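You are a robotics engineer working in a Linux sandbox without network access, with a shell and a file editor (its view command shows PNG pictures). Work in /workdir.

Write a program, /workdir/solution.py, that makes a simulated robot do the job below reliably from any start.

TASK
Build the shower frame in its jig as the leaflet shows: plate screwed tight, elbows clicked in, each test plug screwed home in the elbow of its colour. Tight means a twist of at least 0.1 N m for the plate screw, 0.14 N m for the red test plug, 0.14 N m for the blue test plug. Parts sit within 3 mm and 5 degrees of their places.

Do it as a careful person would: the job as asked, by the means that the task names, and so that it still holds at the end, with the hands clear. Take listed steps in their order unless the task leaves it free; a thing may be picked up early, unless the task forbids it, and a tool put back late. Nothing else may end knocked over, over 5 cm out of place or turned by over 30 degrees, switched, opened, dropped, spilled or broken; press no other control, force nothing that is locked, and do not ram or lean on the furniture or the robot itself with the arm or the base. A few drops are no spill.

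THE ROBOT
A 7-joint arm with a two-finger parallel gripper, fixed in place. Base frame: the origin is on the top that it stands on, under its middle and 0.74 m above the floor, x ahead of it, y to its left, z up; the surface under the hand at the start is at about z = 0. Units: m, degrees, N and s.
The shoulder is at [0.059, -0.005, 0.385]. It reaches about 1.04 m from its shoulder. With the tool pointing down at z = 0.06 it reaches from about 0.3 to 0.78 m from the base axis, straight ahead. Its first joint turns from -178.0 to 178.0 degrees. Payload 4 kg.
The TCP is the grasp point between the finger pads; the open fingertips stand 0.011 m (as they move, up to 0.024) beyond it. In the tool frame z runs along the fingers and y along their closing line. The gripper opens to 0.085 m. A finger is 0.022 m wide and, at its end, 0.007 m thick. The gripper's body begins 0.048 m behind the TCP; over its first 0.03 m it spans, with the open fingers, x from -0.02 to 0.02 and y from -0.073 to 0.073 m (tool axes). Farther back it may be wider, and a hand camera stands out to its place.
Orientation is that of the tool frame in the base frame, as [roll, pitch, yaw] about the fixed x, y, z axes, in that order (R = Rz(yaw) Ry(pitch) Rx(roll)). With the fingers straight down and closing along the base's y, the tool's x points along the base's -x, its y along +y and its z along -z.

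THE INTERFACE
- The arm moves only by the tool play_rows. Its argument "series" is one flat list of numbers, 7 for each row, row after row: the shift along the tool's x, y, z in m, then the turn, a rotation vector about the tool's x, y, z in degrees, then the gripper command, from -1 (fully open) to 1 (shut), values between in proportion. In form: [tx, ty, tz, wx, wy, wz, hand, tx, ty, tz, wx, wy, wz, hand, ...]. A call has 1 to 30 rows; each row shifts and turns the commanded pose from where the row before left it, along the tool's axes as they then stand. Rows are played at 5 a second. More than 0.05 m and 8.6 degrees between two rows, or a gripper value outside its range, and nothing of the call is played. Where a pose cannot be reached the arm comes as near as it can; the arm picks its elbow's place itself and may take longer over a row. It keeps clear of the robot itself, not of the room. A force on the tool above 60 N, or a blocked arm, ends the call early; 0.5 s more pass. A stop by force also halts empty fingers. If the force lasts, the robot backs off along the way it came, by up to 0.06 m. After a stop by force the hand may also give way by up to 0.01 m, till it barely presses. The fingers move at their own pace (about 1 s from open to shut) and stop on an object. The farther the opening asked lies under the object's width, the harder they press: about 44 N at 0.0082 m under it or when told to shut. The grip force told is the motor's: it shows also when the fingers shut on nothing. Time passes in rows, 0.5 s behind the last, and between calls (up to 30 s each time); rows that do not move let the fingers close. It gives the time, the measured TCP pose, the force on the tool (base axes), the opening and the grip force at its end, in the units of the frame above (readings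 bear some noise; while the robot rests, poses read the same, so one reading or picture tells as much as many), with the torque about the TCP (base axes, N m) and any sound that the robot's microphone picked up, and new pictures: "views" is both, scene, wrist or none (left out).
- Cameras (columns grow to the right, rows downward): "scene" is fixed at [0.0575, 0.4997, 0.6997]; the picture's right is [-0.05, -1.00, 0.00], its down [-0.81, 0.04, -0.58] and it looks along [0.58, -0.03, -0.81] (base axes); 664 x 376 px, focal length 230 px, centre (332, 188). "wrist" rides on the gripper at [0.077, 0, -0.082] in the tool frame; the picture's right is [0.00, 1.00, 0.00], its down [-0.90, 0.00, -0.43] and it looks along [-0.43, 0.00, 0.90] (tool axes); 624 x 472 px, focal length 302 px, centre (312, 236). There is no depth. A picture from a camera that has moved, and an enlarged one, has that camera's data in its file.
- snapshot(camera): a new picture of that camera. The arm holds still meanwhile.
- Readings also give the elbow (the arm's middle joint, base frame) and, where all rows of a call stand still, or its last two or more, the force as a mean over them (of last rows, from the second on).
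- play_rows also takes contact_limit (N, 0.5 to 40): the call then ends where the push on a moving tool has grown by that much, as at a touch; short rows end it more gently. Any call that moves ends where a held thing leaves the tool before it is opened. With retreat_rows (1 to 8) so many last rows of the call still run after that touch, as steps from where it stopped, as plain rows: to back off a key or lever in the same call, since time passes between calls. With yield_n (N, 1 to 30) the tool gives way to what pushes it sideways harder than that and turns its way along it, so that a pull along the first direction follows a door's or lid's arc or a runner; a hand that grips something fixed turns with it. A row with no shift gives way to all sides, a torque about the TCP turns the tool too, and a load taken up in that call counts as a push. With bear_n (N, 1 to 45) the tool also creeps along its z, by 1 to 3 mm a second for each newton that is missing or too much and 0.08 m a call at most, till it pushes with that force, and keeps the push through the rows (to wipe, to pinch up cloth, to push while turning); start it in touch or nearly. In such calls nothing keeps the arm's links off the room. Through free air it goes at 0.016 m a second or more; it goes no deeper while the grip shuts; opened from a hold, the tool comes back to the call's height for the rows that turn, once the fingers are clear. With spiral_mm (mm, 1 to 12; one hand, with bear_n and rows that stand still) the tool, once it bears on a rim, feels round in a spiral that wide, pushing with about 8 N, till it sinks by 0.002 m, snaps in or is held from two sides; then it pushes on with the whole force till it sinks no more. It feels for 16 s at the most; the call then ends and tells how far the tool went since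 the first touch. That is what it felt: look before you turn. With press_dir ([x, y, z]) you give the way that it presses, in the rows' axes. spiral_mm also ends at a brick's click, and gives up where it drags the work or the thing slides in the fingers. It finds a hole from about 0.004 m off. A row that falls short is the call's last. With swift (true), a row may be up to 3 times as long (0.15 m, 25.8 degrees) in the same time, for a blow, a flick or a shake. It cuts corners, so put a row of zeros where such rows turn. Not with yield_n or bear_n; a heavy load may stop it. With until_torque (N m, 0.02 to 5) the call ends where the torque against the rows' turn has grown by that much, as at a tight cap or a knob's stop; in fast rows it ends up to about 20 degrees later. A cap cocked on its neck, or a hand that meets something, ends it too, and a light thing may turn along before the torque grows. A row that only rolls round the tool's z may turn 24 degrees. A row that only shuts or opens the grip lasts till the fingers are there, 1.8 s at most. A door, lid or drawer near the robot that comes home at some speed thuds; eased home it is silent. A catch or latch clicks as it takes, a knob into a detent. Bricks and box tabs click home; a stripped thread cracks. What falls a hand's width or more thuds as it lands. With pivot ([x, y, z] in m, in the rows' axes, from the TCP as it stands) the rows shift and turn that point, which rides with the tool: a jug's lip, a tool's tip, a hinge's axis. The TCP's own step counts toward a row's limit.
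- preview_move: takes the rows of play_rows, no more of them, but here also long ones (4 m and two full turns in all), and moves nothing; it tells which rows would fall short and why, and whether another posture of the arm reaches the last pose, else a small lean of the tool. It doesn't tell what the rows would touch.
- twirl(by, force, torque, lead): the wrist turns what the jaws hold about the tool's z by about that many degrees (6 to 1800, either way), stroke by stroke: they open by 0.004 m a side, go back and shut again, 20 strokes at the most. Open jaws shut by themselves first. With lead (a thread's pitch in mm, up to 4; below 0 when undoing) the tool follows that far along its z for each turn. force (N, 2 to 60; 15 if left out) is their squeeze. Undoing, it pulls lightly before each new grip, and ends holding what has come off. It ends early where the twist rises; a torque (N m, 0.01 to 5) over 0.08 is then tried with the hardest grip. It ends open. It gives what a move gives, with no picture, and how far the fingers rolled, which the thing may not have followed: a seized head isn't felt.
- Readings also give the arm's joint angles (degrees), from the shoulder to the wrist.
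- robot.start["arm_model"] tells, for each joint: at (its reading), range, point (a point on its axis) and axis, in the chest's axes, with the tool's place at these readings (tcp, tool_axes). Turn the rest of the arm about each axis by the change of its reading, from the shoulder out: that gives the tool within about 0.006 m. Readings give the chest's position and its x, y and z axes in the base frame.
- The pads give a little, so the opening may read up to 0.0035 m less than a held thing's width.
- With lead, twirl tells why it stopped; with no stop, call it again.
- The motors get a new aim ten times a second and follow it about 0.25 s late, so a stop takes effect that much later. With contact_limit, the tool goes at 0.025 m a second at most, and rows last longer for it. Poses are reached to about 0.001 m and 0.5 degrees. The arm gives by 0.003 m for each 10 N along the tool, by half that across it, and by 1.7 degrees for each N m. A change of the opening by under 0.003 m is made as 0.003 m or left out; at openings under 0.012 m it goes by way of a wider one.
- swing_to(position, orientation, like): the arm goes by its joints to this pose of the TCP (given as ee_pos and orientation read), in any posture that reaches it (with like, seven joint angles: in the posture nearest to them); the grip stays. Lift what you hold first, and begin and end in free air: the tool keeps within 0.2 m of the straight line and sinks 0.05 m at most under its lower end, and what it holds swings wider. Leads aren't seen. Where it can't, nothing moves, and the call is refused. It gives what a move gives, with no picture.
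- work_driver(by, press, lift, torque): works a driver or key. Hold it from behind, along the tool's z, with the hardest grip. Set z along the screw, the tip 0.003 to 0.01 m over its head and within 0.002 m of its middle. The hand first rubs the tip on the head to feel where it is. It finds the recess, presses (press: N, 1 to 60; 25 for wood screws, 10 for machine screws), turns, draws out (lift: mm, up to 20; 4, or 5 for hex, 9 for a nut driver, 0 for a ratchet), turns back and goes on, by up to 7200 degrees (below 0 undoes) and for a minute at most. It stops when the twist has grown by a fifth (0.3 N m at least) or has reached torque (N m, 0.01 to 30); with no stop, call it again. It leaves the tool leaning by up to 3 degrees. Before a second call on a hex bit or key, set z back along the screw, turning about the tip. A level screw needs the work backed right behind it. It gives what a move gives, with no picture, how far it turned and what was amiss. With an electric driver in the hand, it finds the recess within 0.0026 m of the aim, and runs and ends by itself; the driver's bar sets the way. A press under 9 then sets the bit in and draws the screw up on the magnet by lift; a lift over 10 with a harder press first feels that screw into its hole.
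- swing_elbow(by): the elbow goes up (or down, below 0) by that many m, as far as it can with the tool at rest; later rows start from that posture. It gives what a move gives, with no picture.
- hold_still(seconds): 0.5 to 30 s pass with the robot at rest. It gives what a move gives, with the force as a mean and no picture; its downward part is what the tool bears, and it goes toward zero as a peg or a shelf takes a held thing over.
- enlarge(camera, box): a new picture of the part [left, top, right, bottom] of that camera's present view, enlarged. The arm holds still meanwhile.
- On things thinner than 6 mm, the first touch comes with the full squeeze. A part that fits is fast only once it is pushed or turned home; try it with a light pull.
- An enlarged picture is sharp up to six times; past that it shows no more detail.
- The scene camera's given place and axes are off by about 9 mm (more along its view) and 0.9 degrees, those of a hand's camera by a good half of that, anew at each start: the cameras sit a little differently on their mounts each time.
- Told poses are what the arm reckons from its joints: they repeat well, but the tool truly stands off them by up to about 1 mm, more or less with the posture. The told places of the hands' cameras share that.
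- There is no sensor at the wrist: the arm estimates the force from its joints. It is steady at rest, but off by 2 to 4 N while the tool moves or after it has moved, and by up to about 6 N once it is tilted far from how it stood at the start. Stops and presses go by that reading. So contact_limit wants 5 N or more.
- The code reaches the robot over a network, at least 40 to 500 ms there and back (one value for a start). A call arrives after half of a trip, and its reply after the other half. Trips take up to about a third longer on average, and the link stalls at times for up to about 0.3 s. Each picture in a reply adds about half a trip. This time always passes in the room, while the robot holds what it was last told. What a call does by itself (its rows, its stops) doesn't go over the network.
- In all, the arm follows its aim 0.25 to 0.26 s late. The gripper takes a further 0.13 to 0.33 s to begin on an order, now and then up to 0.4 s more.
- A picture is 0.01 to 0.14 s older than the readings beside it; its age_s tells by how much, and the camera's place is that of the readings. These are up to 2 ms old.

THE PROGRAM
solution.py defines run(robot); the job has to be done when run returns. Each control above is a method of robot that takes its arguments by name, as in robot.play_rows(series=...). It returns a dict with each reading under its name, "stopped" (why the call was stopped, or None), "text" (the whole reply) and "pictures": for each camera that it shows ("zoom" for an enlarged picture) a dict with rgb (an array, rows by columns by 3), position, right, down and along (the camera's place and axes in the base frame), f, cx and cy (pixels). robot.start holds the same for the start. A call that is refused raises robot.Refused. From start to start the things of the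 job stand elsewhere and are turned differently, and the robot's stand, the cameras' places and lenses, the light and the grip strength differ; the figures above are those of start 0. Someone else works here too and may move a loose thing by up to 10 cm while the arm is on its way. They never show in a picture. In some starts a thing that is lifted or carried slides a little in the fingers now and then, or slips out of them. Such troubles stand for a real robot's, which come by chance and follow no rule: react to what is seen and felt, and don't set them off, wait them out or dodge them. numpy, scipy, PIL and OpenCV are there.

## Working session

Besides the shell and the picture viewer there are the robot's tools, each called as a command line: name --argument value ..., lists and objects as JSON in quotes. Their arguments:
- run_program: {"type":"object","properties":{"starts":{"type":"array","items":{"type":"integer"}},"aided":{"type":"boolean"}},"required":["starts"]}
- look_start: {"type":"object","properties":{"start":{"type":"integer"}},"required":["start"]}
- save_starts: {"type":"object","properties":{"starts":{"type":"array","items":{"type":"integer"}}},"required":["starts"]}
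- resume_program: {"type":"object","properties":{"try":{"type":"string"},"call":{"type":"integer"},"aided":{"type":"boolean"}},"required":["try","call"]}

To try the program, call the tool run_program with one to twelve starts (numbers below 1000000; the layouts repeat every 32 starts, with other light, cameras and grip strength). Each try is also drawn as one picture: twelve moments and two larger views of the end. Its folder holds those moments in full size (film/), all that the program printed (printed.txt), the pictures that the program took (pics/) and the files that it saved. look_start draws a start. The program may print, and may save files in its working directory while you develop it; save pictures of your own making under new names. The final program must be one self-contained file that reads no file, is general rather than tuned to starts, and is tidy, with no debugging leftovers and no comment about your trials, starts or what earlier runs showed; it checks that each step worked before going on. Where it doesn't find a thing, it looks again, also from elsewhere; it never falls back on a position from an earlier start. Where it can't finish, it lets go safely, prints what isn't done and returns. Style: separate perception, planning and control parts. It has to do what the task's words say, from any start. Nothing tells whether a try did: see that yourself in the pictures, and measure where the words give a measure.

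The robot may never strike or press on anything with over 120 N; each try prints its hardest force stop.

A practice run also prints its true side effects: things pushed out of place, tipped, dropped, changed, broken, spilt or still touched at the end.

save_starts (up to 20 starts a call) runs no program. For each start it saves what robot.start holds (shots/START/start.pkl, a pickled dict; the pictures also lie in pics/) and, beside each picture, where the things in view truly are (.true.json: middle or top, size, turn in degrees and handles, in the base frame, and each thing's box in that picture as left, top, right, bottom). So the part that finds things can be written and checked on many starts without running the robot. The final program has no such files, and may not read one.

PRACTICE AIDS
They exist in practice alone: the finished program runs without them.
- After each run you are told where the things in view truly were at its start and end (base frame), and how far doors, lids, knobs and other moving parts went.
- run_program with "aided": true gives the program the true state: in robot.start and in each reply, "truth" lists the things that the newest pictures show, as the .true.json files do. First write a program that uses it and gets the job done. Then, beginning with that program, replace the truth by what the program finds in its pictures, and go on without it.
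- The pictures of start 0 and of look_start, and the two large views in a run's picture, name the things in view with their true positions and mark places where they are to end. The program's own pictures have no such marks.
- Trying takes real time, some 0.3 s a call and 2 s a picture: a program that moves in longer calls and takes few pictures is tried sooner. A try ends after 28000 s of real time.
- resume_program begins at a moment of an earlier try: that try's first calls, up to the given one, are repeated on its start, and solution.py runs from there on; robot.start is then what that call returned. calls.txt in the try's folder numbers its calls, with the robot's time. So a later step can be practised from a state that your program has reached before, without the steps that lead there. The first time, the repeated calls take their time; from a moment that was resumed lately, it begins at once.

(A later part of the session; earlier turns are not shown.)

```bash
cd /workdir && cat src/22_patterns.py src/32_finding.py src/34_scene.py
```

```text
# A pattern is a list of (colour, height, weight, points): where a colour shows from above, or must not.

def patch(colour, z, weight, x, y, count=(5, 3)):
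    """A grid of points in a rectangle, the middle one first."""
    points = np.array(list(itertools.product(np.linspace(*x, count[0]), np.linspace(*y, count[1]))))
    return colour, z * MM, weight, np.vstack([points.mean(0), points]) * MM


def halo(colour, z, weight, x, radius):
    angles = np.arange(16) * np.pi / 8
    return colour, z * MM, weight, np.c_[x + radius * np.cos(angles), radius * np.sin(angles)] * MM


def wood_pattern(x, y, z):
    pattern = [patch("wood", z, 1, (4 - x, x - 4), (4 - y, y - 4), (9, 5))]
    for s in SIDES:
        pattern += [patch("wood", z, -0.2, (-x, x), (s * (y + 5), s * (y + 9)), (7, 2)),
                    patch("wood", z, -0.2, (s * (x + 5), s * (x + 12)), (6 - y, y - 6), (2, 4))]
    return pattern


def plate_pattern():
    return [halo("blue", 6, 1, 75, 20.4), halo("red", 6, 1, -75, 20.4), halo("blue", 6, -1, 75, 10),
            halo("red", 6, -1, -75, 10), halo("blue", 6, -0.5, 75, 29), halo("red", 6, -0.5, -75, 29)]


def elbow_pattern(colour):
    return [patch(colour, 18, 0.35, (153, 177), (-9, 9)), patch(colour, 18, 0.35, (53, 82), (-4, 4)),
            patch("brass", 18, 0.4, (-11, 11), (-11, 11)), patch(colour, 18, -0.2, (185, 192), (-8, 8), (2, 3))]


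def plug_pattern(colour):
    return [patch(colour, 18, 1, (-10, 10), (-10, 10), (4, 4)), halo(colour, 18, -1.5, 0, 27)]


def leaflet_pattern():
    pattern = [patch("paper", 6, 0.5, (4, 8), (-204, 204), (2, 15)),
               patch("paper", 6, -0.5, (-12, -6), (-204, 204), (2, 15))]
    for s in SIDES:
        pattern += [patch("paper", 18, 0.25, (6, 20), (s * 200, s * 205), (3, 2)),
                    patch("paper", 18, -0.25, (6, 20), (s * 215, s * 222), (3, 2))]
    return pattern


def driver_pattern():
    return [patch("orange", 18, 0.35, (-101, -89), (-9, 9)), patch("dark", 18, 0.35, (-80, -30), (-9, 9)),
            patch("orange", 18, 0.35, (-23, -4), (-9, 9)), patch("orange", 18, -0.3, (-112, -108), (-9, 9)),
            patch("orange", 18, -0.3, (-82, -78), (-9, 9)), patch("dark", 16, 0.15, (10, 90), (0, 0), (9, 1))]


# -----------------------------------------------------------------------------
# Finding things: colour patterns on charts of the bench, confirmed by their edges
# -----------------------------------------------------------------------------

def ramp(values, zero, one):
    return np.clip((values - zero) / (one - zero), 0, 1)


def colour_classes(rgb, bench):
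    """How much each pixel belongs to each colour of the kit, judged against the bench's own colour."""
    logs = np.log(rgb.astype(np.float32) + 8) - np.log(bench.astype(np.float32) + 8)
    light, red, blue = logs[..., 1], logs[..., 0] - logs[..., 1], logs[..., 2] - logs[..., 1]
    glare = 0.5 * ramp(rgb[..., 0].astype(np.float32), 200, 245)
    return {
        "wood": ramp(red - blue + glare, 0.22, 0.45) * ramp(red, 0.7, 0.5) * ramp(blue, -1.1, -0.85)
        * ramp(light, -1.2, -0.8),
        "brass": ramp(blue, -0.6, -0.95) * ramp(red, 0.8, 0.55),
        "red": ramp(red + 0.5 * blue.clip(max=0), 0.1, 0.7),
        "blue": ramp(blue - red, 0.1, 0.7),
        "orange": ramp(red, 0.3, 0.5) * ramp(red, 1.0, 0.8) * ramp(blue, -0.2, -0.4),
        "dark": ramp(light, -0.25, -0.55) * ramp(np.abs(red - blue), 0.6, 0.4),
        "paper": ramp(light, 0.1, 0.35) * ramp(red - blue, 0.5, 0.35),
    }


class Chart:
    """What a set of views shows, seen from straight above at any height over the bench."""

    CELL = 3 * MM

    def __init__(self, views, level, low, high):
        self.views, self.level, self.low = views, level, np.array(low)
        axes = [np.arange(a, b, self.CELL) for a, b in zip(low, high)]
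        self.cells = np.stack(np.meshgrid(*axes, indexing="ij"), axis=-1)
        self.masks = [view.open_pixels() for view in views]
        self.maps, self.layers = {}, {}
        self.classes = []

    def balance(self, bench=None):
        """Sorts the pixels by colour. Returns the bench's colour: the commonest, unless it is given."""
        if bench is None:
            rgb = np.vstack([cv2.remap(view.rgb, pixels, None, cv2.INTER_NEAREST)[seen][::7]
                             for view, (pixels, seen) in zip(self.views, self.projections(0))]).astype(float)
            warmth = np.log((rgb[:, 0] + 8) / (rgb[:, 2] + 8))
            bench = np.median(rgb[warmth < np.percentile(warmth, 45)], axis=0)
        self.classes = [colour_classes(view.rgb, bench) for view in self.views]
        return bench

    def projections(self, height):
        if height not in self.maps:
            points = np.insert(self.cells.reshape(-1, 2), 2, self.level + height, axis=1)
            pixels = [view.project(points)[0].reshape(self.cells.shape).astype(np.float32) for view in self.views]
            self.maps[height] = [(at, cv2.remap(mask, at, None, cv2.INTER_NEAREST) > 0)
                                 for at, mask in zip(pixels, self.masks)]
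        return self.maps[height]

    def layer(self, colour, height):
        if (colour, height) not in self.layers:
            total = sum(cv2.remap(classes[colour], pixels, None, cv2.INTER_LINEAR) * seen
                        for classes, (pixels, seen) in zip(self.classes, self.projections(height)))
            count = sum(seen.astype(np.float32) for _, seen in self.projections(height))
            self.layers[colour, height] = (total / np.maximum(count, 1)) ** (3 if colour == "wood" else 1)
        return self.layers[colour, height]

    def match(self, pattern, yaws, allowed, count):
        """The best (score, pose) pairs of a pattern, among the places that allowed(points) lets through."""
        mask = allowed(self.cells.reshape(-1, 2)).reshape(self.cells.shape[:2])
        layers = [self.layer(colour, height) * mask for colour, height, _, _ in pattern]
        spots = np.argwhere(layers[0] > 0.25)
        spots = spots[::len(spots) // 9000 + 1]
        anchor, found = pattern[0][3][0], []
        for yaw in yaws if len(spots) else ():
            rotation, scores = turn(EZ, yaw)[:2, :2], 0
            for layer, (_, _, weight, points) in zip(layers, pattern):
                index = spots[:, None] + ((points - anchor) @ rotation.T / self.CELL).round().astype(int)
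                scores += weight * layer.take(index[..., 0] * layer.shape[1] + index[..., 1], mode="clip").mean(1)
            origins = self.low + spots * self.CELL - rotation @ anchor
            for _ in range(count):
                best = scores.argmax()
                found.append((scores[best], *origins[best], yaw))
                scores[np.linalg.norm(origins - origins[best], axis=1) < 0.03] = -9
        chosen = []
        for score, x, y, yaw in sorted(found, reverse=True):
            if score > 0 and all(np.hypot(x - pose[0, 3], y - pose[1, 3]) > 0.03 for _, pose in chosen):
                chosen.append((float(score), flat(x, y, self.level, yaw)))
        return chosen[:count]

    def specks(self, others, allowed, count):
        """Places where something small stands out from the bench in all views that see them."""
        total, weight = 0, 0
        for view, (pixels, _) in zip(self.views, self.projections(4 * MM)):
            free = view.open_pixels(others) > 0
            light = np.log(view.rgb.astype(np.float32).mean(2) + 8)
            smooth = cv2.GaussianBlur(light * free, (0, 0), 7) / cv2.GaussianBlur(free + 1e-6, (0, 0), 7)
            filled = np.where(free, light, smooth)
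            ground = cv2.medianBlur((filled * 45).clip(0, 255).astype(np.uint8), 19) / 45
            detail = cv2.GaussianBlur(filled, (0, 0), 0.7) - cv2.GaussianBlur(filled, (0, 0), 2)
            contrast = np.abs(detail).clip(max=0.12) + 0.5 * (ground - cv2.GaussianBlur(filled, (0, 0), 1)).clip(0, 0.3)
            seen = cv2.remap(free.astype(np.float32), pixels, None, cv2.INTER_LINEAR)
            total = total + cv2.remap(contrast.astype(np.float32), pixels, None, cv2.INTER_LINEAR) * seen
            weight = weight + seen
        mean = total / (weight + 0.5)
        energy = ndimage.gaussian_filter(mean, 1.3) - ndimage.gaussian_filter(mean, 5)
        peaks = energy == ndimage.maximum_filter(energy, 7)
        peaks[peaks] = allowed(self.cells[peaks])
        order = np.argsort(-energy[peaks])[:count]
        return list(zip(energy[peaks][order], self.cells[peaks][order]))


class Thing:
    """Something on the bench, with its pose as last seen."""

    def __init__(self, name, shape, pattern=None, yaws=(0,), slack=(8, 6, 3), spins=(0,)):
        self.name, self.shape, self.pattern, self.yaws, self.spins = name, shape, pattern, yaws, spins
        self.slack = (slack[0] * MM, slack[1] * MM, 0, 0, 0, slack[2])
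        self.pose, self.marks = None, None
        self.in_place = False


class Scene:
    """Where the jig, the kit and the things round them are."""

    SURE = 0.4

    def __init__(self):
        def board(name, shape, x, y, z, step):
            return Thing(name, shape, wood_pattern(x, y, z), range(-90, 90, step), (12, 7, step + 1))

        self.level, self.bench_colour = 0.0, None
        self.room, self.pedestal = room_shape(), pedestal_shape()
        self.jig = board("jig", jig_shape(), 128, 182, 15, 3)
        self.stand = board("screw stand", stand_shape(), 40, 18, 15, 8)
        self.leaflet = Thing("leaflet", leaflet_shape(), leaflet_pattern(), range(-90, 90, 2), (8, 20, 2))
        self.driver = Thing("screwdriver", driver_shape(), driver_pattern(), range(0, 360, 4), (0, 0, 0))
        self.clip_noggin = board("clip noggin", with_clips(noggin_shape()), 170, 22.5, 32, 2)
        self.drilled_noggin = board("drilled noggin", with_inserts(noggin_shape()), 170, 22.5, 32, 2)
        self.clip_noggin.marks, self.drilled_noggin.marks = with_clips(Shape()), with_inserts(Shape())
        self.studs = [board(f"{which} stud", stud_shape(), 110, 19, 55, 3) for which in ("first", "second")]
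        self.plate = Thing("mixer plate", plate_shape(), plate_pattern(), range(0, 360, 2), (5, 5, 3))
        self.elbows = {colour: Thing(f"{colour} elbow", elbow_shape(), elbow_pattern(colour), range(0, 360, 3))
                       for colour in COLOURS}
        self.plugs = {colour: Thing(f"{colour} test plug", plug_shape(), plug_pattern(colour), slack=(6, 6, 14),
                                    spins=range(0, 180, 20)) for colour in COLOURS}
        self.screws = [Thing(f"{which} plate screw", screw_shape()) for which in ("first", "second")]
        self.things = [self.jig, self.leaflet, self.stand, self.drilled_noggin, self.clip_noggin, *self.studs,
                       self.plate, *self.elbows.values(), *self.plugs.values(), self.driver, *self.screws]

    def bodies(self, *without):
        """The (shape, pose) pairs of what stands on the bench."""
        return [(self.pedestal, np.eye(4))] + [(thing.shape, thing.pose) for thing in self.things
                                               if thing.pose is not None and thing not in without]

    def chart(self, views, centre=(0.3, 0.05), span=(0.65, 0.9)):
        chart = Chart(views, self.level, np.subtract(centre, span), np.add(centre, span))
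        self.bench_colour = chart.balance(self.bench_colour)
        return chart

    def vacant(self, spots, *without):
        """Which spots lie on the bench and under none of the known things."""
        points = np.insert(spots, 2, 0, axis=1)
        if self.jig.pose is None:
            return np.linalg.norm(spots, axis=1) < 0.6
        x, y, _ = apply(inv(self.jig.pose), points).T
        vacant = (x > -0.4) & (x < 0.44) & (np.abs(y) < 0.64)
        for shape, pose in self.bodies(*without)[1:]:
            local = apply(inv(pose), points)[:, :2]
            vacant &= np.any((local < shape.bounds[0][:2]) | (local > shape.bounds[1][:2]), axis=1)
        return vacant

    def search(self, chart, thing):
        """Looks for a thing on a chart and keeps the pose at which its edges show best."""
        matches = chart.match(thing.pattern, thing.yaws, lambda spots: self.vacant(spots, thing), 3)
        if thing is self.driver:
            thing.pose = matches[0][1] if matches and matches[0][0] > 0.5 else None
            return thing.pose is not None
        others = self.bodies(thing)
        fits = [fit(thing.shape, pose @ turn(EZ, spin), chart.views, thing.slack, others)
                for score, pose in matches if score > 0.6 * matches[0][0] for spin in thing.spins]
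        fits = [found for found in fits if found.count > 60 and found.support > self.SURE]
        if thing.marks:
            fits = [fit(thing.marks, found.pose, chart.views, np.zeros(6), others) for found in fits]
            fits = [found for found in fits if found.support > 0.3]
        thing.pose = max(fits, key=lambda found: found.support).pose if fits else None
        return thing.pose is not None
```

```bash
cd /workdir && cat src/30_perception.py
```

```text
# =============================================================================
# Perception: pictures of the hand's camera, and shapes fitted to their edges
# =============================================================================

class Camera:
    """The hand's camera and its place in the tool frame, which is told only roughly."""

    def __init__(self):
        self.mount = shift(0.077, 0, -0.082) @ turn(EZ, 90) @ turn(EX, -25.5)

    def calibrate(self, views):
        """Corrects the mount from the finger pads and from overlapping views. Returns the bench's height."""
        middle = np.median([view.rgb for view in views], axis=0).astype(np.uint8)
        fingers = View(dict(views[0].picture, rgb=middle), np.eye(4), views[0].opening, self)
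        pads = pad_edges(fingers.opening)

        def shift_to_pads(starts, slack):
            fits = [fit(pads, shift(*(start * self.mount[:3, 2])), [fingers], (*slack, 0, 0, 0),
                        frame=self.mount, free=True) for start in starts]
            best = max(fits, key=lambda found: found.support)
            if best.support < 0.5:
                raise Trouble("the finger pads don't show clearly enough to calibrate the camera")
            self.mount = inv(best.pose) @ self.mount

        def meet(rotation):
            a, b = (tools[pairs[:, i].astype(int)] @ twist([0, 0, 0, *rotation]) @ self.mount for i in (0, 1))
            ray_a = unit(np.einsum("nij,nj->ni", a[:, :3, :3], pairs[:, 2:5]))
            ray_b = unit(np.einsum("nij,nj->ni", b[:, :3, :3], pairs[:, 5:8]))
            across, base = np.cross(ray_a, ray_b), b[:, :3, 3] - a[:, :3, 3]
            sine = np.linalg.norm(across, axis=1).clip(1e-6)
            reach = np.sum(np.cross(base, ray_b) * across, axis=1) / sine ** 2
            return np.sum(base * across, axis=1) / sine, a[:, 2, 3] + reach * ray_a[:, 2], sine

        shift_to_pads(np.arange(-30, 31, 6) * MM, (0.018, 0.018, 0.005))
        tools, pairs = np.array([view.tool for view in views]), match_features(views)
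        miss, height, sine = meet(np.zeros(3))
        pairs = pairs[(np.abs(miss) < 0.03) & (sine > 0.2) & (np.abs(height - 0.1) < 0.2)]
        if len(pairs) < 30:
            raise Trouble("too few features to calibrate the camera")
        for _ in range(2):
            found = least_squares(lambda x: meet(x)[0], np.zeros(3), loss="cauchy", f_scale=0.7 * MM, x_scale=0.01)
            self.mount = twist([0, 0, 0, *found.x]) @ self.mount
            shift_to_pads([0], (MM, MM, MM))
        miss, height, _ = meet(np.zeros(3))
        return float(np.median(np.r_[0, height[(np.abs(miss) < 1.5 * MM) & (np.abs(height) < 4 * MM)]]))


class View:
    """A picture with the state of the hand when it was taken."""

    def __init__(self, picture, tool, opening, camera, load=None):
        self.picture, self.tool, self.opening, self.camera = picture, tool, opening, camera
        self.load = load
        self.rgb = np.asarray(picture["rgb"], np.uint8)
        self.focal, self.centre = picture["f"], np.array([picture["cx"], picture["cy"]]) - 0.5
        self.size = np.array(self.rgb.shape[1::-1])
        self.tone = cv2.GaussianBlur(np.sqrt(self.rgb.astype(np.float32) + 10), (0, 0), 0.7)
        self.hand = hand_shape(round(opening, 4))

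    @property
    def pose(self):
        return self.tool @ self.camera.mount

    def project(self, points):
        """Pixels and depths of points in the base frame."""
        local = apply(inv(self.pose), points)
        depth = local[:, 2].clip(min=1e-3)
        return local[:, :2] / depth[:, None] * self.focal + self.centre, depth

    def rays(self, pixels):
        """Directions through pixels, in the camera's axes."""
        return np.c_[(np.asarray(pixels) - self.centre) / self.focal, np.ones(len(pixels))]

    def carried(self, apart_from):
        """The thing in the fingers as a (shape, pose) pair in a list, unless it has the given shape."""
        if self.load is None or self.load.thing.shape is apart_from:
            return []
        return [(self.load.thing.shape, self.tool @ self.load.hold)]

    def shows(self, points, others=()):
        """Which points lie in the picture and behind neither the hand nor one of the (shape, pose) pairs."""
        pixels, depth = self.project(points)
        seen = (depth > 0.02) & np.all((pixels > 3) & (pixels < self.size - 4), axis=1)
        eye = self.pose[:3, 3]
        for shape, pose, grow in [(self.hand, self.tool, 1 * MM)] + [(*other, -0.25 * MM) for other in others]:
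            seen[seen] = ~shape.hides(apply(inv(pose), eye), apply(inv(pose), points[seen]), grow)
        return seen

    def open_pixels(self, others=()):
        """A mask of the pixels that the hand and the (shape, pose) pairs leave free."""
        mask = np.full(self.rgb.shape[:2], 255, np.uint8)
        for shape, pose, rim in [(self.hand, self.tool, 12)] + [(*other, 4) for other in others]:
            for corners in shape.corners:
                pixels, depth = self.project(apply(pose, corners))
                if shape is self.hand or depth.min() > 0.02:
                    hull = cv2.convexHull(pixels.clip(-5000, 5000).round().astype(np.int32))
                    cv2.polylines(cv2.fillConvexPoly(mask, hull, 0), [hull], True, 0, rim)
        return mask

    def box_round(self, points):
        """The part of the picture to enlarge so as to see these points in detail."""
        pixels = self.project(points)[0]
        low, high = pixels.min(0), pixels.max(0)
        size = self.size * np.clip(((high - low + 16) / self.size).max(), 1 / 6, 1)
        corner = np.clip((low + high - size) / 2, 0, self.size - size)
        return [int(v) for v in (*corner, *(corner + size))]

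    def edges_across(self, pixels, normals, reach):
        """Offsets (in pixels) and strengths (0 to 1) of the edges that cross each normal."""
        steps = np.arange(-reach - 2, reach + 3, dtype=np.float32)
        profile = 0
        for aside in (-1.5, 0, 1.5):
            at = (pixels + aside * normals[:, ::-1] * (-1, 1))[:, None] + steps[:, None] * normals[:, None]
            profile = profile + cv2.remap(self.tone, at.astype(np.float32), None, cv2.INTER_LINEAR,
                                          borderMode=cv2.BORDER_REPLICATE) / 3
        slope = np.linalg.norm(profile[:, 2:] - profile[:, :-2], axis=2)
        before, here, after = slope[:, :-2], slope[:, 1:-1], slope[:, 2:]
        peak = (here > before) & (here >= after)
        offsets = steps[2:-2] + peak * 0.5 * (before - after) / np.where(peak, before - 2 * here + after, -1)
        strengths = peak * here ** 2 / (here ** 2 + 0.6 ** 2)
        best = np.argsort(-strengths, axis=1)[:, :12]
        pad = ((0, 0), (0, 12 - best.shape[1]))
        return np.pad(np.take_along_axis(offsets, best, 1), pad), np.pad(np.take_along_axis(strengths, best, 1), pad)


def match_features(views):
    """Rows of two view numbers and the two rays along which they see the same spot."""
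    sift, found, pairs = cv2.SIFT_create(1800, contrastThreshold=0.01, enable_precise_upscale=True), [], []
    for view in views:
        spots, codes = sift.detectAndCompute(cv2.cvtColor(view.rgb, cv2.COLOR_RGB2GRAY), view.open_pixels())
        found.append((view.rays([spot.pt for spot in spots]), codes))
    for i, j in itertools.combinations(range(len(views)), 2):
        for best, second in cv2.BFMatcher().knnMatch(found[i][1], found[j][1], k=2):
            if best.distance < 0.72 * second.distance:
                pairs.append((i, j, *found[i][0][best.queryIdx], *found[j][0][best.trainIdx]))
    return np.array(pairs).reshape(-1, 8)


Fit = collections.namedtuple("Fit", "pose support count")


def gather_edges(shape, pose, views, frame, reach, others, free):
    """For each edge point in sight: its motion per change of the frame, nearby edges, and a pixel's size."""
    rows = []
    for view in views:
        eye = apply(inv(pose), view.pose[:3, 3])
        points, tangents = shape.outline_from(eye)
        seen = ~shape.hides(eye, points)
        points, tangents = apply(pose, points[seen]), tangents[seen] @ pose[:3, :3].T
        seen = np.ones(len(points), bool) if free else view.shows(points, [*others, *view.carried(shape)])
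        sight = unit(points - view.pose[:3, 3])
        seen &= np.linalg.norm(np.cross(sight, tangents), axis=1) > 0.3
        if seen.sum() < 3:
            continue
        points, normals = points[seen], unit(np.cross(sight[seen], tangents[seen]))
        pixels, depth = view.project(points)
        along = unit(view.project(points + 0.1 * MM * tangents[seen])[0] - pixels)
        across = along[:, ::-1] * (-1, 1)
        pixel = 0.1 * MM / np.sum((view.project(points + 0.1 * MM * normals)[0] - pixels) * across, axis=1)
        across, pixel = across * np.sign(pixel)[:, None], np.abs(pixel)
        offsets, strengths = view.edges_across(pixels, across, int(np.clip(reach / np.median(pixel), 4, 90)))
        motion = np.c_[normals @ frame[:3, :3], np.cross(points - frame[:3, 3], normals) @ frame[:3, :3]]
        rows.append((motion, offsets * pixel[:, None], strengths, pixel))
    return [np.concatenate(part) for part in zip(*rows)]


def search_grid(motion, offsets, strengths, slack, levers, blur):
    """The change within the slack that lays the most edge points on edges."""
    pick = np.unique(np.linspace(0, len(motion) - 1, 500).astype(int))
    counts = np.where(slack * levers > blur, np.ceil(slack * levers / blur), 0).astype(int)
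    grid = np.array(list(itertools.product(*[np.linspace(-s, s, 2 * n + 1) if n else [0]
                                             for s, n in zip(slack, counts)])), np.float32)
    moved = grid @ motion[pick].T.astype(np.float32) / (blur / 2)
    half = int(np.abs(moved).max()) + 1
    apart = (offsets[pick, None, :] - (np.arange(-half, half + 1) * blur / 2)[None, :, None]) / blur
    table = (strengths[pick, None, :] * np.exp(-0.5 * apart ** 2)).max(2).astype(np.float32)
    scores = table[np.arange(len(pick)), (moved + half + 0.5).astype(np.int32)].mean(1)
    return grid[np.argmax(scores - 0.004 * np.sum((grid / slack.clip(1e-9)) ** 2, axis=1))].astype(float)


def fit(shape, pose, views, slack, others=(), frame=None, free=False):
    """Moves a shape till its edges lie on those in the views.

    slack tells how far it may be off: three shifts and three turns (degrees) in the frame, which is the
    shape's own unless given. The support is the share of the edge points in sight that found an edge.
    """
    frame = pose if frame is None else frame
    slack = np.r_[slack[:3], np.radians(slack[3:])]
    arms = apply(inv(frame) @ pose, shape.points)
    levers = np.r_[1, 1, 1, [np.delete(np.abs(arms), i, 1).max() for i in range(3)]]
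    loose, total, window = slack > 0, np.zeros(6), slack.copy()
    for _ in range(6):
        place = frame @ twist(total)
        span = np.linalg.norm(window * levers)
        edges = gather_edges(shape, place @ inv(frame) @ pose, views, place, span + 1 * MM, others, free)
        if not edges:
            return Fit(pose, 0.0, 0)
        motion, offsets, strengths, pixel = edges
        fine = np.hypot(0.7 * pixel, 0.15 * MM)
        wide = np.sort(window * levers)[::-1]
        blur = max(np.median(fine), wide[0] / 12, wide[3], np.prod(wide[:3]) ** (1 / 3) / 9)
        change = search_grid(motion, offsets, strengths, window, levers, blur)
        for width in np.geomspace(blur, blur / 3, 6):
            width = np.maximum(fine, width)
            pull = strengths * np.exp(-0.5 * ((offsets - (motion @ change)[:, None]) / width[:, None]) ** 2)
            nearest = np.take_along_axis(offsets, pull.argmax(1)[:, None], 1)[:, 0]
            weights, prior = pull.max(1) / width ** 2 / 4, 1 / slack[loose] ** 2
            normal = motion[:, loose].T @ (motion[:, loose] * weights[:, None]) + np.diag(prior)
            change[loose] = np.linalg.solve(normal, motion[:, loose].T @ (weights * nearest) - prior * total[loose])
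        total += change
        if blur <= np.median(fine) and np.abs(change * levers).max() < np.median(fine):
            break
        window = np.minimum(window, (2.5 * blur if blur > np.median(fine) else 0) / levers)
    return Fit(frame @ twist(total) @ inv(frame) @ pose, float(pull.max(1).mean()), len(pixel))
```

```bash
cd /workdir && cat src/40_planning.py src/42_grasps.py
```

```text
# =============================================================================
# Planning: what the arm can reach, what the hand would hit, and ways between poses
# =============================================================================

FULL_OPENING = 0.085


def paced(poses, step):
    """Rows along a chain of poses that start and end gently, at most step metres each."""
    costs = [1e-9]
    for a, b in zip(poses, poses[1:]):
        distance, angle = gap(a, b)
        rolled = angle_between(a[:3, 2], b[:3, 2]) < 0.05 and distance < 0.01 * MM
        costs.append(max(distance / step, angle / (16 if rolled else min(8, 300 * step)), 1e-9))
    marks = np.cumsum(costs)
    count = int(np.ceil(marks[-1] + 2))
    speed = np.minimum(1, np.minimum(np.arange(count) + 1, count - np.arange(count)) / 3)
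    rows = []
    for mark in np.cumsum(speed) / speed.sum() * marks[-1]:
        i = int(np.clip(np.searchsorted(marks, mark), 1, len(poses) - 1))
        rows.append(blend(poses[i - 1], poses[i], np.clip(1 - (marks[i] - mark) / costs[i], 0, 1)))
    return rows


class Reach:
    """The arm with its elbow up, as two links between the shoulder and the wrist."""

    def __init__(self, start):
        model = start["arm_model"]
        points = np.array(model["point"]) + start["chest position"]
        self.shoulder = np.r_[points[0, :2], points[1, 2]]
        self.upper = np.linalg.norm(points[3] - points[1])
        self.fore = np.linalg.norm(points[5] - points[3])
        self.hand = np.linalg.norm(np.array(model["tcp"]) - model["point"][5])

    def to_polar(self, pose):
        """Radius, azimuth, height, roll and the two parts of the lean, as the first joint sees them."""
        offset = pose[:3, 3] - self.shoulder
        azimuth = heading(offset)
        local = turn(EZ, -azimuth) @ pose
        lean = unit(np.cross(-EZ, local[:3, 2])) * np.radians(angle_between(-EZ, local[:3, 2]))
        roll = heading((twist([0, 0, 0, *-lean]) @ local)[:3, 0])
        return np.array([np.hypot(*offset[:2]), azimuth, pose[2, 3], roll, *np.degrees(lean[:2])])

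    def from_polar(self, polar):
        radius, azimuth, height, roll, *lean = polar
        return (flat(*self.shoulder[:2], height, azimuth) @ twist([radius, 0, 0, *np.radians(lean), 0])
                @ tool_down((0, 0, 0), roll))

    def arc(self, a, b, wound=0.0):
        """Poses from a to b round the first joint, so that the wrist never winds past its end."""
        ends = self.to_polar(a), self.to_polar(b)
        if abs(wound) > 90:
            ends[0][3] = wound + wrap(ends[0][3] - wound)
        change = np.abs(ends[1] - ends[0])
        count = int(max(gap(a, b)[0] / 0.02, change[[1, 4, 5]].max() / 3, change[3] / 8)) + 2
        return [self.from_polar(polar) for polar in np.linspace(*ends, count)]

    def posture(self, pose):
        """About the joint angles for a pose, with the places of the elbow and the wrist; None out of reach."""
        wrist = pose[:3, 3] - self.hand * pose[:3, 2]
        offset = wrist - self.shoulder
        span = np.linalg.norm(offset)
        cosine = (span ** 2 - self.upper ** 2 - self.fore ** 2) / (2 * self.upper * self.fore)
        if not np.cos(np.radians(142)) < cosine < np.cos(np.radians(16)):
            return None
        fold = np.arccos(cosine)
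        lean = np.arccos(offset[2] / span) - np.arctan2(self.fore * np.sin(fold), self.upper + self.fore * cosine)
        upper = turn(EZ, heading(offset)) @ turn(EY, np.degrees(lean))
        hand = inv(upper @ turn(EY, np.degrees(fold))) @ pose @ turn(EZ, 180)
        side = wrap(heading(hand[:3, 2]), 180)
        bend = np.degrees(np.arctan2((turn(EZ, -side) @ hand)[0, 2], hand[2, 2]))
        roll = heading((turn(EY, -bend) @ turn(EZ, -side) @ hand)[:3, 0])
        joints = np.array([heading(offset), np.degrees(lean), 0, np.degrees(fold), -side, bend, -roll])
        return joints, self.shoulder + self.upper * upper[:3, 2], wrist

    def strain(self, pose):
        """How awkward a pose is: about 0 if easy, 1 if near a limit, infinite if out of reach."""
        posture = self.posture(pose)
        if posture is None:
            return np.inf
        azimuth, _, _, fold, side, bend, roll = posture[0]
        winding = max(abs(wrap(side + roll)), abs(self.to_polar(pose)[3]))
        if winding > 160 or abs(bend) > 108 or abs(azimuth) > 125:
            return np.inf
        return float(ramp(winding, 90, 160) ** 2 * 3 + ramp(fold, 135, 142) + ramp(fold, 40, 16)
                     + ramp(abs(bend), 85, 108) + ramp(abs(side) * abs(np.sin(np.radians(bend))), 20, 70))


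def distance_between(shape, pose, other, other_pose, horizon):
    """About the gap between two shapes, or the horizon if it is wider than that."""
    nearest = horizon
    for a, b, relative in ((shape, other, inv(other_pose) @ pose), (other, shape, inv(pose) @ other_pose)):
        points = apply(relative, a.probes)
        low, high = b.bounds
        if np.any(points.min(0) > high + horizon) or np.any(points.max(0) < low - horizon):
            return horizon
        points = points[np.all((points > low - horizon) & (points < high + horizon), axis=1)]
        if len(points):
            nearest = min(nearest, b.distance(points).min())
    return nearest


class Planner:
    """Chooses grasps, places to look from and ways, among the things of the scene."""

    HORIZON = 0.02

    def __init__(self, reach, scene):
        self.reach, self.scene = reach, scene

    def clearance(self, tool, opening, load=None, ignore=(), bench=True):
        """The least gap from the hand, its load and the forearm to all that isn't ignored."""
        scene, posture = self.scene, self.reach.posture(tool)
        if posture is None:
            return -np.inf
        moving = [(hand_shape(round(opening, 3), True), tool)]
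        if load:
            moving.append((load.thing.shape, tool @ load.hold))
        standing = scene.bodies(*ignore, load and load.thing)
        if scene.jig.pose is not None:
            standing.append((scene.room, scene.jig.pose))
        gaps = [distance_between(*a, *b, self.HORIZON) for a in moving for b in standing]
        forearm = np.linspace(posture[1], posture[2], 6)
        gaps += [shape.distance(apply(inv(pose), forearm)).min() - 0.06 for shape, pose in standing
                 if shape in (scene.room, scene.leaflet.shape)]
        if bench:
            gaps += [apply(pose, shape.probes)[:, 2].min() - scene.level for shape, pose in moving]
        return min(gaps)

    def is_free(self, poses, margin, *state, **options):
        return (all(np.isfinite(self.reach.strain(pose)) for pose in poses[1:])
                and all(self.clearance(pose, *state, **options) >= margin for pose in poses))

    def cruising_height(self, tool, opening, load):
        """The height of the TCP at which the hand and its load pass over anything loose on the bench."""
        lowest = apply(tool, hand_shape(round(opening, 3), True).probes)[:, 2].min()
        if load:
            lowest = min(lowest, apply(tool @ load.hold, load.thing.shape.probes)[:, 2].min())
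        return self.scene.level + 0.085 + tool[2, 3] - lowest

    def climb(self, pose, height, *state):
        """A chain of poses from a pose up to a height, if need be out from under something."""
        top = shift(z=max(0, height - pose[2, 3])) @ pose
        margin = min(self.clearance(pose, *state) - 1 * MM, 3 * MM)
        outward = unit(pose[:3, 3] * (1, 1, 0))
        for aside in (0, 0.02, 0.04, 0.07, -0.03, -0.06):
            for first in ((0.005, 0.025) if aside else (0,)):
                low = shift(z=min(first, top[2, 3] - pose[2, 3])) @ pose
                chain = [pose, low, shift(*(aside * outward)) @ low, shift(*(aside * outward)) @ top]
                if self.is_free(sampled(chain), margin, *state):
                    return chain
        return None

    def route(self, start, goal, opening, load=None, wound=0.0):
        """Legs, each a chain of poses, that lead from start to goal without touching anything."""
        state = opening, load
        floor = max(self.cruising_height(pose, *state) for pose in (start, goal))
        margin = min(0.015, *(self.clearance(pose, *state) - 1 * MM for pose in (start, goal)))
        near = gap(start, goal)[0] < 0.06 and gap(start, goal)[1] < 20
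        if near and self.is_free(sampled([start, goal]), margin, *state):
            return [[start, goal]]
        for height in floor + np.array([0, 0.03, 0.06, 0.1, 0.15, 0.22]):
            up, down = self.climb(start, height, *state), self.climb(goal, height, *state)
            if up is None or down is None:
                continue
            ends = [self.reach.to_polar(pose) for pose in (up[-1], down[-1])]
            for radius in (None, 0.42, 0.34, 0.5):
                stops = [] if radius is None else [self.reach.from_polar([radius, *end[1:]]) for end in ends]
                stops = [up[-1], *stops, down[-1]]
                arc = [pose for a, b in zip(stops, stops[1:]) for pose in self.reach.arc(a, b, wound * (a is up[-1]))]
                reachable = [pose for pose in arc if self.reach.posture(pose)]
                if len(reachable) == len(arc) and all(self.clearance(pose, *state) > 0.012 for pose in arc):
                    return [leg for leg in (up, arc, down[::-1]) if gap(leg[0], leg[-1]) > (0.1 * MM, 0) or leg is arc]
        raise Trouble("found no free way for the hand")

    def viewpoints(self, point, distance, near, mount):
        """Poses from which the camera sees a point from above, those nearest to a given pose first."""
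        options = []
        azimuth = heading(point - self.reach.shoulder)
        for roll, lean in itertools.product(range(-120, 121, 30), (0, -20, 20, -40)):
            tool = self.reach.from_polar([0.4, azimuth, 0, roll, 0, lean])
            tool[:3, 3] = point - tool[:3, :3] @ (mount[:3, 3] + distance * turn(EY, -17)[:3, 2])
            cost = self.reach.strain(tool) + abs(lean) / 25 + gap(near, tool)[1] / 120
            options.append((cost, len(options), tool))
        return (tool for cost, _, tool in sorted(options)
                if np.isfinite(cost) and self.clearance(tool, FULL_OPENING) > 0.015)

    def choose(self, thing, grasps, seats):
        """The easiest grasp with which a thing can be taken and put on one of its seats."""
        options = []
        for grasp, seat in itertools.product(grasps, seats):
            strain = sum(self.reach.strain(pose @ grasp.tool) for pose in (thing.pose, seat))
            options.append((grasp.cost + strain, len(options), grasp, seat))
        best = None
        for cost, _, grasp, seat in sorted(options):
            if not np.isfinite(cost) or best and best[0] <= cost:
                break
            for spare in grasp.spares:
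                opening = grasp.width + 2 * spare
                room = self.room_for(thing, thing.pose @ grasp.tool, grasp.width, opening)
                if room > 0.7 * MM:
                    room = min(room, self.room_for(thing, seat @ grasp.tool, grasp.width, grasp.width + 8 * MM))
                total = cost + 3 * ramp(min(room, spare), 5 * MM, 0) ** 2
                if room > 0.7 * MM and (not best or total < best[0]):
                    best = total, grasp, seat, opening
        return best and best[1:]

    def room_for(self, thing, tool, width, opening):
        """The least gap round the fingers as they come down to a pose and close."""
        gaps = [self.clearance(shift(z=rise) @ tool, wide, ignore=[thing], bench=False)
                for rise, wide in ((0, opening), (0, width), (0.015, opening), (0.04, opening), (0.08, opening))]
        return min(gaps)


def sampled(chain):
    """Poses close enough together along a chain to check it for collisions."""
    poses = chain[:1]
    for a, b in zip(chain, chain[1:]):
        count = int(np.ceil(max(gap(a, b)[0] / 0.015, gap(a, b)[1] / 5) - 1e-6))
        poses += [blend(a, b, (i + 1) / count) for i in range(count)]
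    return poses


Grasp = collections.namedtuple("Grasp", "tool width spares cost")
Load = collections.namedtuple("Load", "thing hold")


def pinches(spots, width, leans=(0,), spares=(10, 6, 3.5)):
    """Grasps in a thing's axes that close across it. A spot is (x, y, z of the fingertips, yaw, cost)."""
    grasps = []
    for (x, y, z, yaw, cost), flip, lean in itertools.product(spots, (0, 180), leans):
        tips = flat(x * MM, y * MM, z * MM, yaw + flip) @ shift(z=8 * MM * abs(np.sin(np.radians(lean))))
        tool = tips @ turn(EY, lean) @ tool_down((0, 0, fingertip(width * MM)), 0)
        grasps.append(Grasp(tool, width * MM, [spare * MM for spare in spares], cost + abs(lean) / 25))
    return grasps


LEANS = (0, 12, -12, 24, -24, 36, -36)


def stud_grasps():
    return pinches([(0, 0, 38, 0, 0), (0, 0, 46, 0, 0.7)], 38, LEANS)


def noggin_grasps():
    return pinches([(0, 0, 7, 0, 0), (0, 0, 17, 0, 0.7), (20, 0, 7, 0, 1), (-20, 0, 7, 0, 1)], 45, LEANS)


def plate_grasps():
    across = pinches([(0, 0, 4, 0, 0), (15, 0, 4, 0, 0.5), (-15, 0, 4, 0, 0.5)], 52, LEANS, (8, 4, 2.5))
    flanges = pinches([(0, 24.9, 5, 0, 1), (0, -24.9, 5, 0, 1.3)], 2.2, LEANS, (8, 6))
    return across + flanges


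def elbow_grasps():
    return pinches([(67, 0, 4, 0, 0), (50, 0, 4, 0, 0.5), (90, 0, 4, 0, 0.5)], 15, LEANS)


def plug_grasps():
    return pinches([(0, 0, 19, 0, 0)], 9.6, LEANS)
```

```bash
cd /workdir && cat src/50_control.py src/60_skills.py src/70_job.py
```

```text
# =============================================================================
# Control: the arm, the fingers and the hand's camera
# =============================================================================

class Arm:
    """Turns poses into rows and keeps the newest readings."""

    def __init__(self, robot):
        self.robot = robot
        self.order = -1.0
        self._note(robot.start)
        self.aim = self.pose

    def follow(self, poses, rest=0, **options):
        """Plays a row for each pose and then still rows. Tells whether the arm got through."""
        poses = list(poses)
        poses += (poses[-1:] or [self.aim]) * rest
        for first in range(0, len(poses), 30):
            series, chain = [], [self.aim, *poses[first:first + 30]]
            for pose in chain[1:]:
                step, self.aim = inv(self.aim) @ pose, pose
                series += [*step[:3, 3].round(7), *np.degrees(rotvec(step)).round(5), self.order]
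            self._note(self.robot.play_rows(series=[float(v) for v in series], **options))
            distance, angle = gap(self.aim, self.pose)
            if self.stopped or distance > 8 * MM or angle > 3:
                self.aim = nearest_on(chain, self.pose)
                return False
        return True

    def move(self, goal, step=0.04, rest=0, **options):
        """Goes to a pose in a straight line."""
        return self.follow(paced([self.aim, goal], step), rest, **options)

    def settle(self, goal, tolerance=0.2 * MM):
        """Goes to a pose in free air and takes out what error remains, by way of a point above it."""
        self.move(goal, 0.006, rest=1)
        for _ in range(3):
            self.aim = self.pose
            if np.hypot(*(goal - self.pose)[:2, 3]) < tolerance and gap(goal, self.pose)[1] < 0.13:
                return
            above = shift(z=4 * MM) @ goal
            self.follow([blend(self.aim, above, 0.5), above, above, shift(z=2 * MM) @ goal, goal], rest=1)

    def grip(self, opening):
        self.order = float(np.clip(1 - 2 * opening / FULL_OPENING, -1, 1))
        self.follow([], rest=1)

    def call(self, control, **arguments):
        """Uses a control that moves the arm by itself and returns its reply's text."""
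        self._note(getattr(self.robot, control)(**arguments))
        self.aim = self.pose
        return self.reply["text"]

    def picture(self, box=None):
        if box is None:
            return self.robot.snapshot(camera="wrist")["pictures"]["wrist"]
        return self.robot.enlarge(camera="wrist", box=box)["pictures"]["zoom"]

    def _note(self, reply):
        self.reply = reply
        self.pose = shift(*reply["ee_pos"])
        self.pose[:3, :3] = Rotation.from_euler("xyz", reply["orientation"], degrees=True).as_matrix()
        self.opening = reply["gripper_width"]
        self.force = np.array(reply.get("mean force", reply["force"]))
        self.stopped = reply.get("stopped")


def nearest_on(chain, pose):
    """Where on a chain of commanded poses the arm has stopped, or its own pose if that is far off."""
    options = [blend(a, b, share) for a, b in zip(chain, chain[1:]) for share in (0, 0.25, 0.5, 0.75, 1)]
    best = min(options, key=lambda option: np.dot(gap(option, pose), (1, MM)))
    return best if np.dot(gap(best, pose), (1, MM)) < 5 * MM else pose


# =============================================================================
# Skills: looking, finding, picking up and putting down
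# =============================================================================

class Worker:
    """Ties the camera, the planner and the arm together."""

    def __init__(self, robot):
        self.arm, self.camera, self.scene = Arm(robot), Camera(), Scene()
        self.reach = Reach(robot.start)
        self.planner = Planner(self.reach, self.scene)
        self.load = None
        self.overview = []
        self.lens = robot.start['pictures']['wrist']

    def travel(self, goal, rest=2):
        """Takes the hand to a pose by a free way."""
        arm = self.arm
        for _ in range(3):
            joints = arm.reply["joint angles"]
            legs = self.planner.route(arm.aim, goal, arm.opening, self.load, joints[4] + joints[6])
            if arm.follow([pose for leg in legs for pose in paced(leg, 0.03 if self.load else 0.042)], rest):
                return
            self.check_load()
        raise Trouble(f"the arm didn't get through: {arm.stopped or 'it fell short'}")

    def look(self, *bodies):
        """A view from where the hand is, enlarged round the given (shape, pose) pairs, if any."""
        box = None
        if bodies:
            view = View(self.lens, self.arm.pose, self.arm.opening, self.camera)
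            box = view.box_round(np.vstack([apply(pose, shape.probes) for shape, pose in bodies]))
        return View(self.arm.picture(box), self.arm.pose, self.arm.opening, self.camera, self.load)

    def survey(self):
        """Sweeps the camera over the bench, calibrates it and finds the jig and the kit."""
        arm, scene = self.arm, self.scene

        def sweep(azimuths, roll, leans):
            for azimuth, lean in zip(azimuths, itertools.cycle(leans)):
                self.travel(self.reach.from_polar([0.36, azimuth, 0.36, roll, lean, -10]))
                self.overview.append(self.look())

        arm.move(shift(z=max(0, 0.36 - arm.pose[2, 3])) @ arm.pose)
        sweep((80, 50, 20, -10), 90, (18, 0))
        matches = scene.chart(self.overview).match(scene.jig.pattern, scene.jig.yaws, scene.vacant, 1)
        ahead = heading(matches[0][1][:3, 0]) if matches else 0
        sweep(np.arange(-40, ahead - 71, -30), 90, (0,))
        sweep(np.linspace(ahead - 75, min(ahead + 78, 85), 6), -90, (-18, -18, 0, -18, -8, -8))
        scene.level = self.camera.calibrate(self.overview)
        chart = scene.chart(self.overview)
        if not scene.search(chart, scene.jig):
            raise Trouble("can't find the jig")
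        for thing in scene.things:
            if thing.pattern and thing.pose is None:
                scene.search(chart, thing)

    def refit(self, thing, views, slack):
        """Corrects a thing's pose from the views. Tells whether it showed there."""
        others = self.scene.bodies(thing, self.load and self.load.thing)
        found = fit(thing.shape, thing.pose, views, np.multiply(slack, (MM, MM, MM, 1, 1, 1)), others)
        if found.support > Scene.SURE and found.count > 30:
            thing.pose = found.pose
            return True
        return False

    def check_load(self):
        if self.load and self.arm.opening < self.load_width - 4 * MM:
            raise Trouble(f"the {self.load.thing.name} has left the fingers")

    def sight(self, thing, tool):
        """Looks at a thing with the hand turned as for a grasp, and corrects its pose."""
        low, high = thing.shape.bounds
        middle = apply(thing.pose, (low + high) / 2)
        for distance in np.array([1, 1.15, 0.9, 1.4]) * (0.15 + 0.5 * (high - low).max()):
            spot = tool.copy()
            spot[:3, 3] = middle - tool[:3, :3] @ (self.camera.mount[:3, 3] + distance * turn(EY, -22)[:3, 2])
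            if np.isfinite(self.reach.strain(spot)) and self.planner.clearance(spot, FULL_OPENING) > 0.015:
                break
        else:
            spot = next(self.planner.viewpoints(middle, 0.15 + 0.5 * (high - low).max(), tool, self.camera.mount))
        self.travel(spot)
        return self.refit(thing, [self.look()], (8, 8, 1.5, 0, 0, min(3 / (high - low).max() / 3.5, 15)))

    def pick(self, thing, grasps, seats):
        """Takes a thing up so that it can go on one of the seats. Returns that seat's number."""
        arm = self.arm
        arm.grip(FULL_OPENING)
        plan = self.planner.choose(thing, grasps, seats)
        if not plan:
            raise Trouble(f"found no way to take the {thing.name}")
        if not self.sight(thing, thing.pose @ plan[0].tool):
            raise Trouble(f"the {thing.name} isn't where it was")
        grasp, seat, opening = self.planner.choose(thing, grasps, seats)
        tool = thing.pose @ grasp.tool
        top = apply(thing.pose, thing.shape.probes)[:, 2].max()
        rise = top + 0.012 - apply(tool, hand_shape(round(opening, 3)).probes)[:, 2].min()
        arm.grip(opening)
        self.travel(shift(z=rise) @ tool)
        if not self.refit(thing, [self.look()], (3, 3, 1, 0, 0, 2)):
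            raise Trouble(f"the {thing.name} isn't where it was")
        tool = thing.pose @ grasp.tool
        arm.settle(shift(z=rise) @ tool, 0.5 * MM)
        if not arm.move(tool, 0.005, contact_limit=9):
            raise Trouble(f"the fingers met something on their way down to the {thing.name}")
        arm.grip(0)
        if abs(arm.opening + 1.5 * MM - grasp.width) > 3.5 * MM:
            raise Trouble(f"the fingers closed to {arm.opening / MM:.0f} mm on the {thing.name}")
        self.load, self.load_width = Load(thing, inv(grasp.tool)), arm.opening
        arm.move(shift(z=0.012) @ tool, 0.008, rest=1)
        self.weigh_up(self.look())
        return [other is seat for other in seats].index(True)

    def weigh_up(self, view):
        """Sees how the load sits in the fingers."""
        self.check_load()
        thing, hold = self.load
        frame = view.tool @ shift(z=fingertip(view.opening) - 0.01)
        found = fit(thing.shape, view.tool @ hold, [view], (5 * MM, 1 * MM, 4 * MM, 1.5, 5, 1.5), frame=frame)
        if found.support < Scene.SURE:
            raise Trouble(f"can't make out the {thing.name} in the fingers")
        self.load = Load(thing, inv(view.tool) @ found.pose)

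    def line_up(self, seat, height, guides, peeks=()):
        """Brings the load to a height over seat(), which follows the guides as they are seen again."""
        views = []
        for peek in (*peeks, (0, 0, 0)):
            self.travel(shift(z=height) @ seat() @ shift(*peek) @ inv(self.load.hold))
            views.append(self.look())
        self.weigh_up(views[-1])
        for guide in guides:
            self.refit(guide, views, (2, 2, 1, 0, 0, 0.7))

    def lower(self, seat, height, entry, force=12):
        """Sets the load down from a height, slowly from the entry on. Returns how high it stays over the seat."""
        arm, tool = self.arm, seat @ inv(self.load.hold)
        arm.aim = arm.pose
        arm.settle(shift(z=entry) @ tool)
        arm.move(shift(z=-2.5 * MM) @ tool, 0.002, contact_limit=force)
        return arm.pose[2, 3] - tool[2, 3]

    def let_go(self, spare=4 * MM):
        """Opens the fingers and rises clear of the load."""
        arm, (thing, hold) = self.arm, self.load
        thing.pose, self.load = arm.pose @ hold, None
        arm.grip(min(FULL_OPENING, max(arm.opening + 2 * spare + 2 * MM, 13 * MM)))
        arm.move(shift(z=0.05) @ arm.aim, 0.02)


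# =============================================================================
# The job, in the leaflet's order
# =============================================================================

def either_way(pose):
    return [pose, pose @ turn(EZ, 180)]


class Builder(Worker):
    def install(self, thing, grasps, seats, guides, height, entry, peeks=()):
        number = self.pick(thing, grasps, seats())
        self.line_up(lambda: seats()[number], height, guides, peeks)
        self.lower(seats()[number], height, entry)
        self.let_go()
        self.arm.grip(FULL_OPENING)
        self.sight(thing, self.arm.aim)
        thing.in_place = True

    def fit_stud(self, stud, side):
        jig = self.scene.jig
        self.install(stud, stud_grasps(), lambda: either_way(jig.pose @ shift(0, side * 135 * MM, 15 * MM)),
                     [jig], 0.04, 0.022)

    def fit_noggin(self, noggin, side):
        scene = self.scene

        def seats():
            ends = []
            for stud in scene.studs:
                far = np.sign(stud.pose[:3, 0] @ scene.jig.pose[:3, 0])
                ends.append(apply(stud.pose, (far * side * 60 * MM, 0, 31 * MM)))
            return either_way(flat(*np.mean(ends, axis=0), heading(ends[1] - ends[0])))

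        self.install(noggin, noggin_grasps(), seats, scene.studs, 0.045, 0.02, [(0.09, 0, 0.03), (-0.09, 0, 0.03)])

    def fit_plate(self):
        scene = self.scene

        def seats():
            return [min(either_way(scene.drilled_noggin.pose @ shift(z=32 * MM)),
                        key=lambda pose: pose[:3, 0] @ scene.jig.pose[:3, 1])]

        self.install(scene.plate, plate_grasps(), seats, [scene.drilled_noggin], 0.02, 0.005, [(0, -0.06, 0.04)])

    def steps(self):
        scene = self.scene

        def order_studs():
            scene.studs.sort(key=lambda stud: (inv(scene.jig.pose) @ stud.pose)[1, 3])

        return [("survey", self.survey), ("order", order_studs),
                ("right stud", lambda: self.fit_stud(scene.studs[0], -1)),
                ("left stud", lambda: self.fit_stud(scene.studs[1], 1)),
                ("drilled noggin", lambda: self.fit_noggin(scene.drilled_noggin, 1)),
                ("clip noggin", lambda: self.fit_noggin(scene.clip_noggin, -1)),
                ("plate", self.fit_plate)]
```

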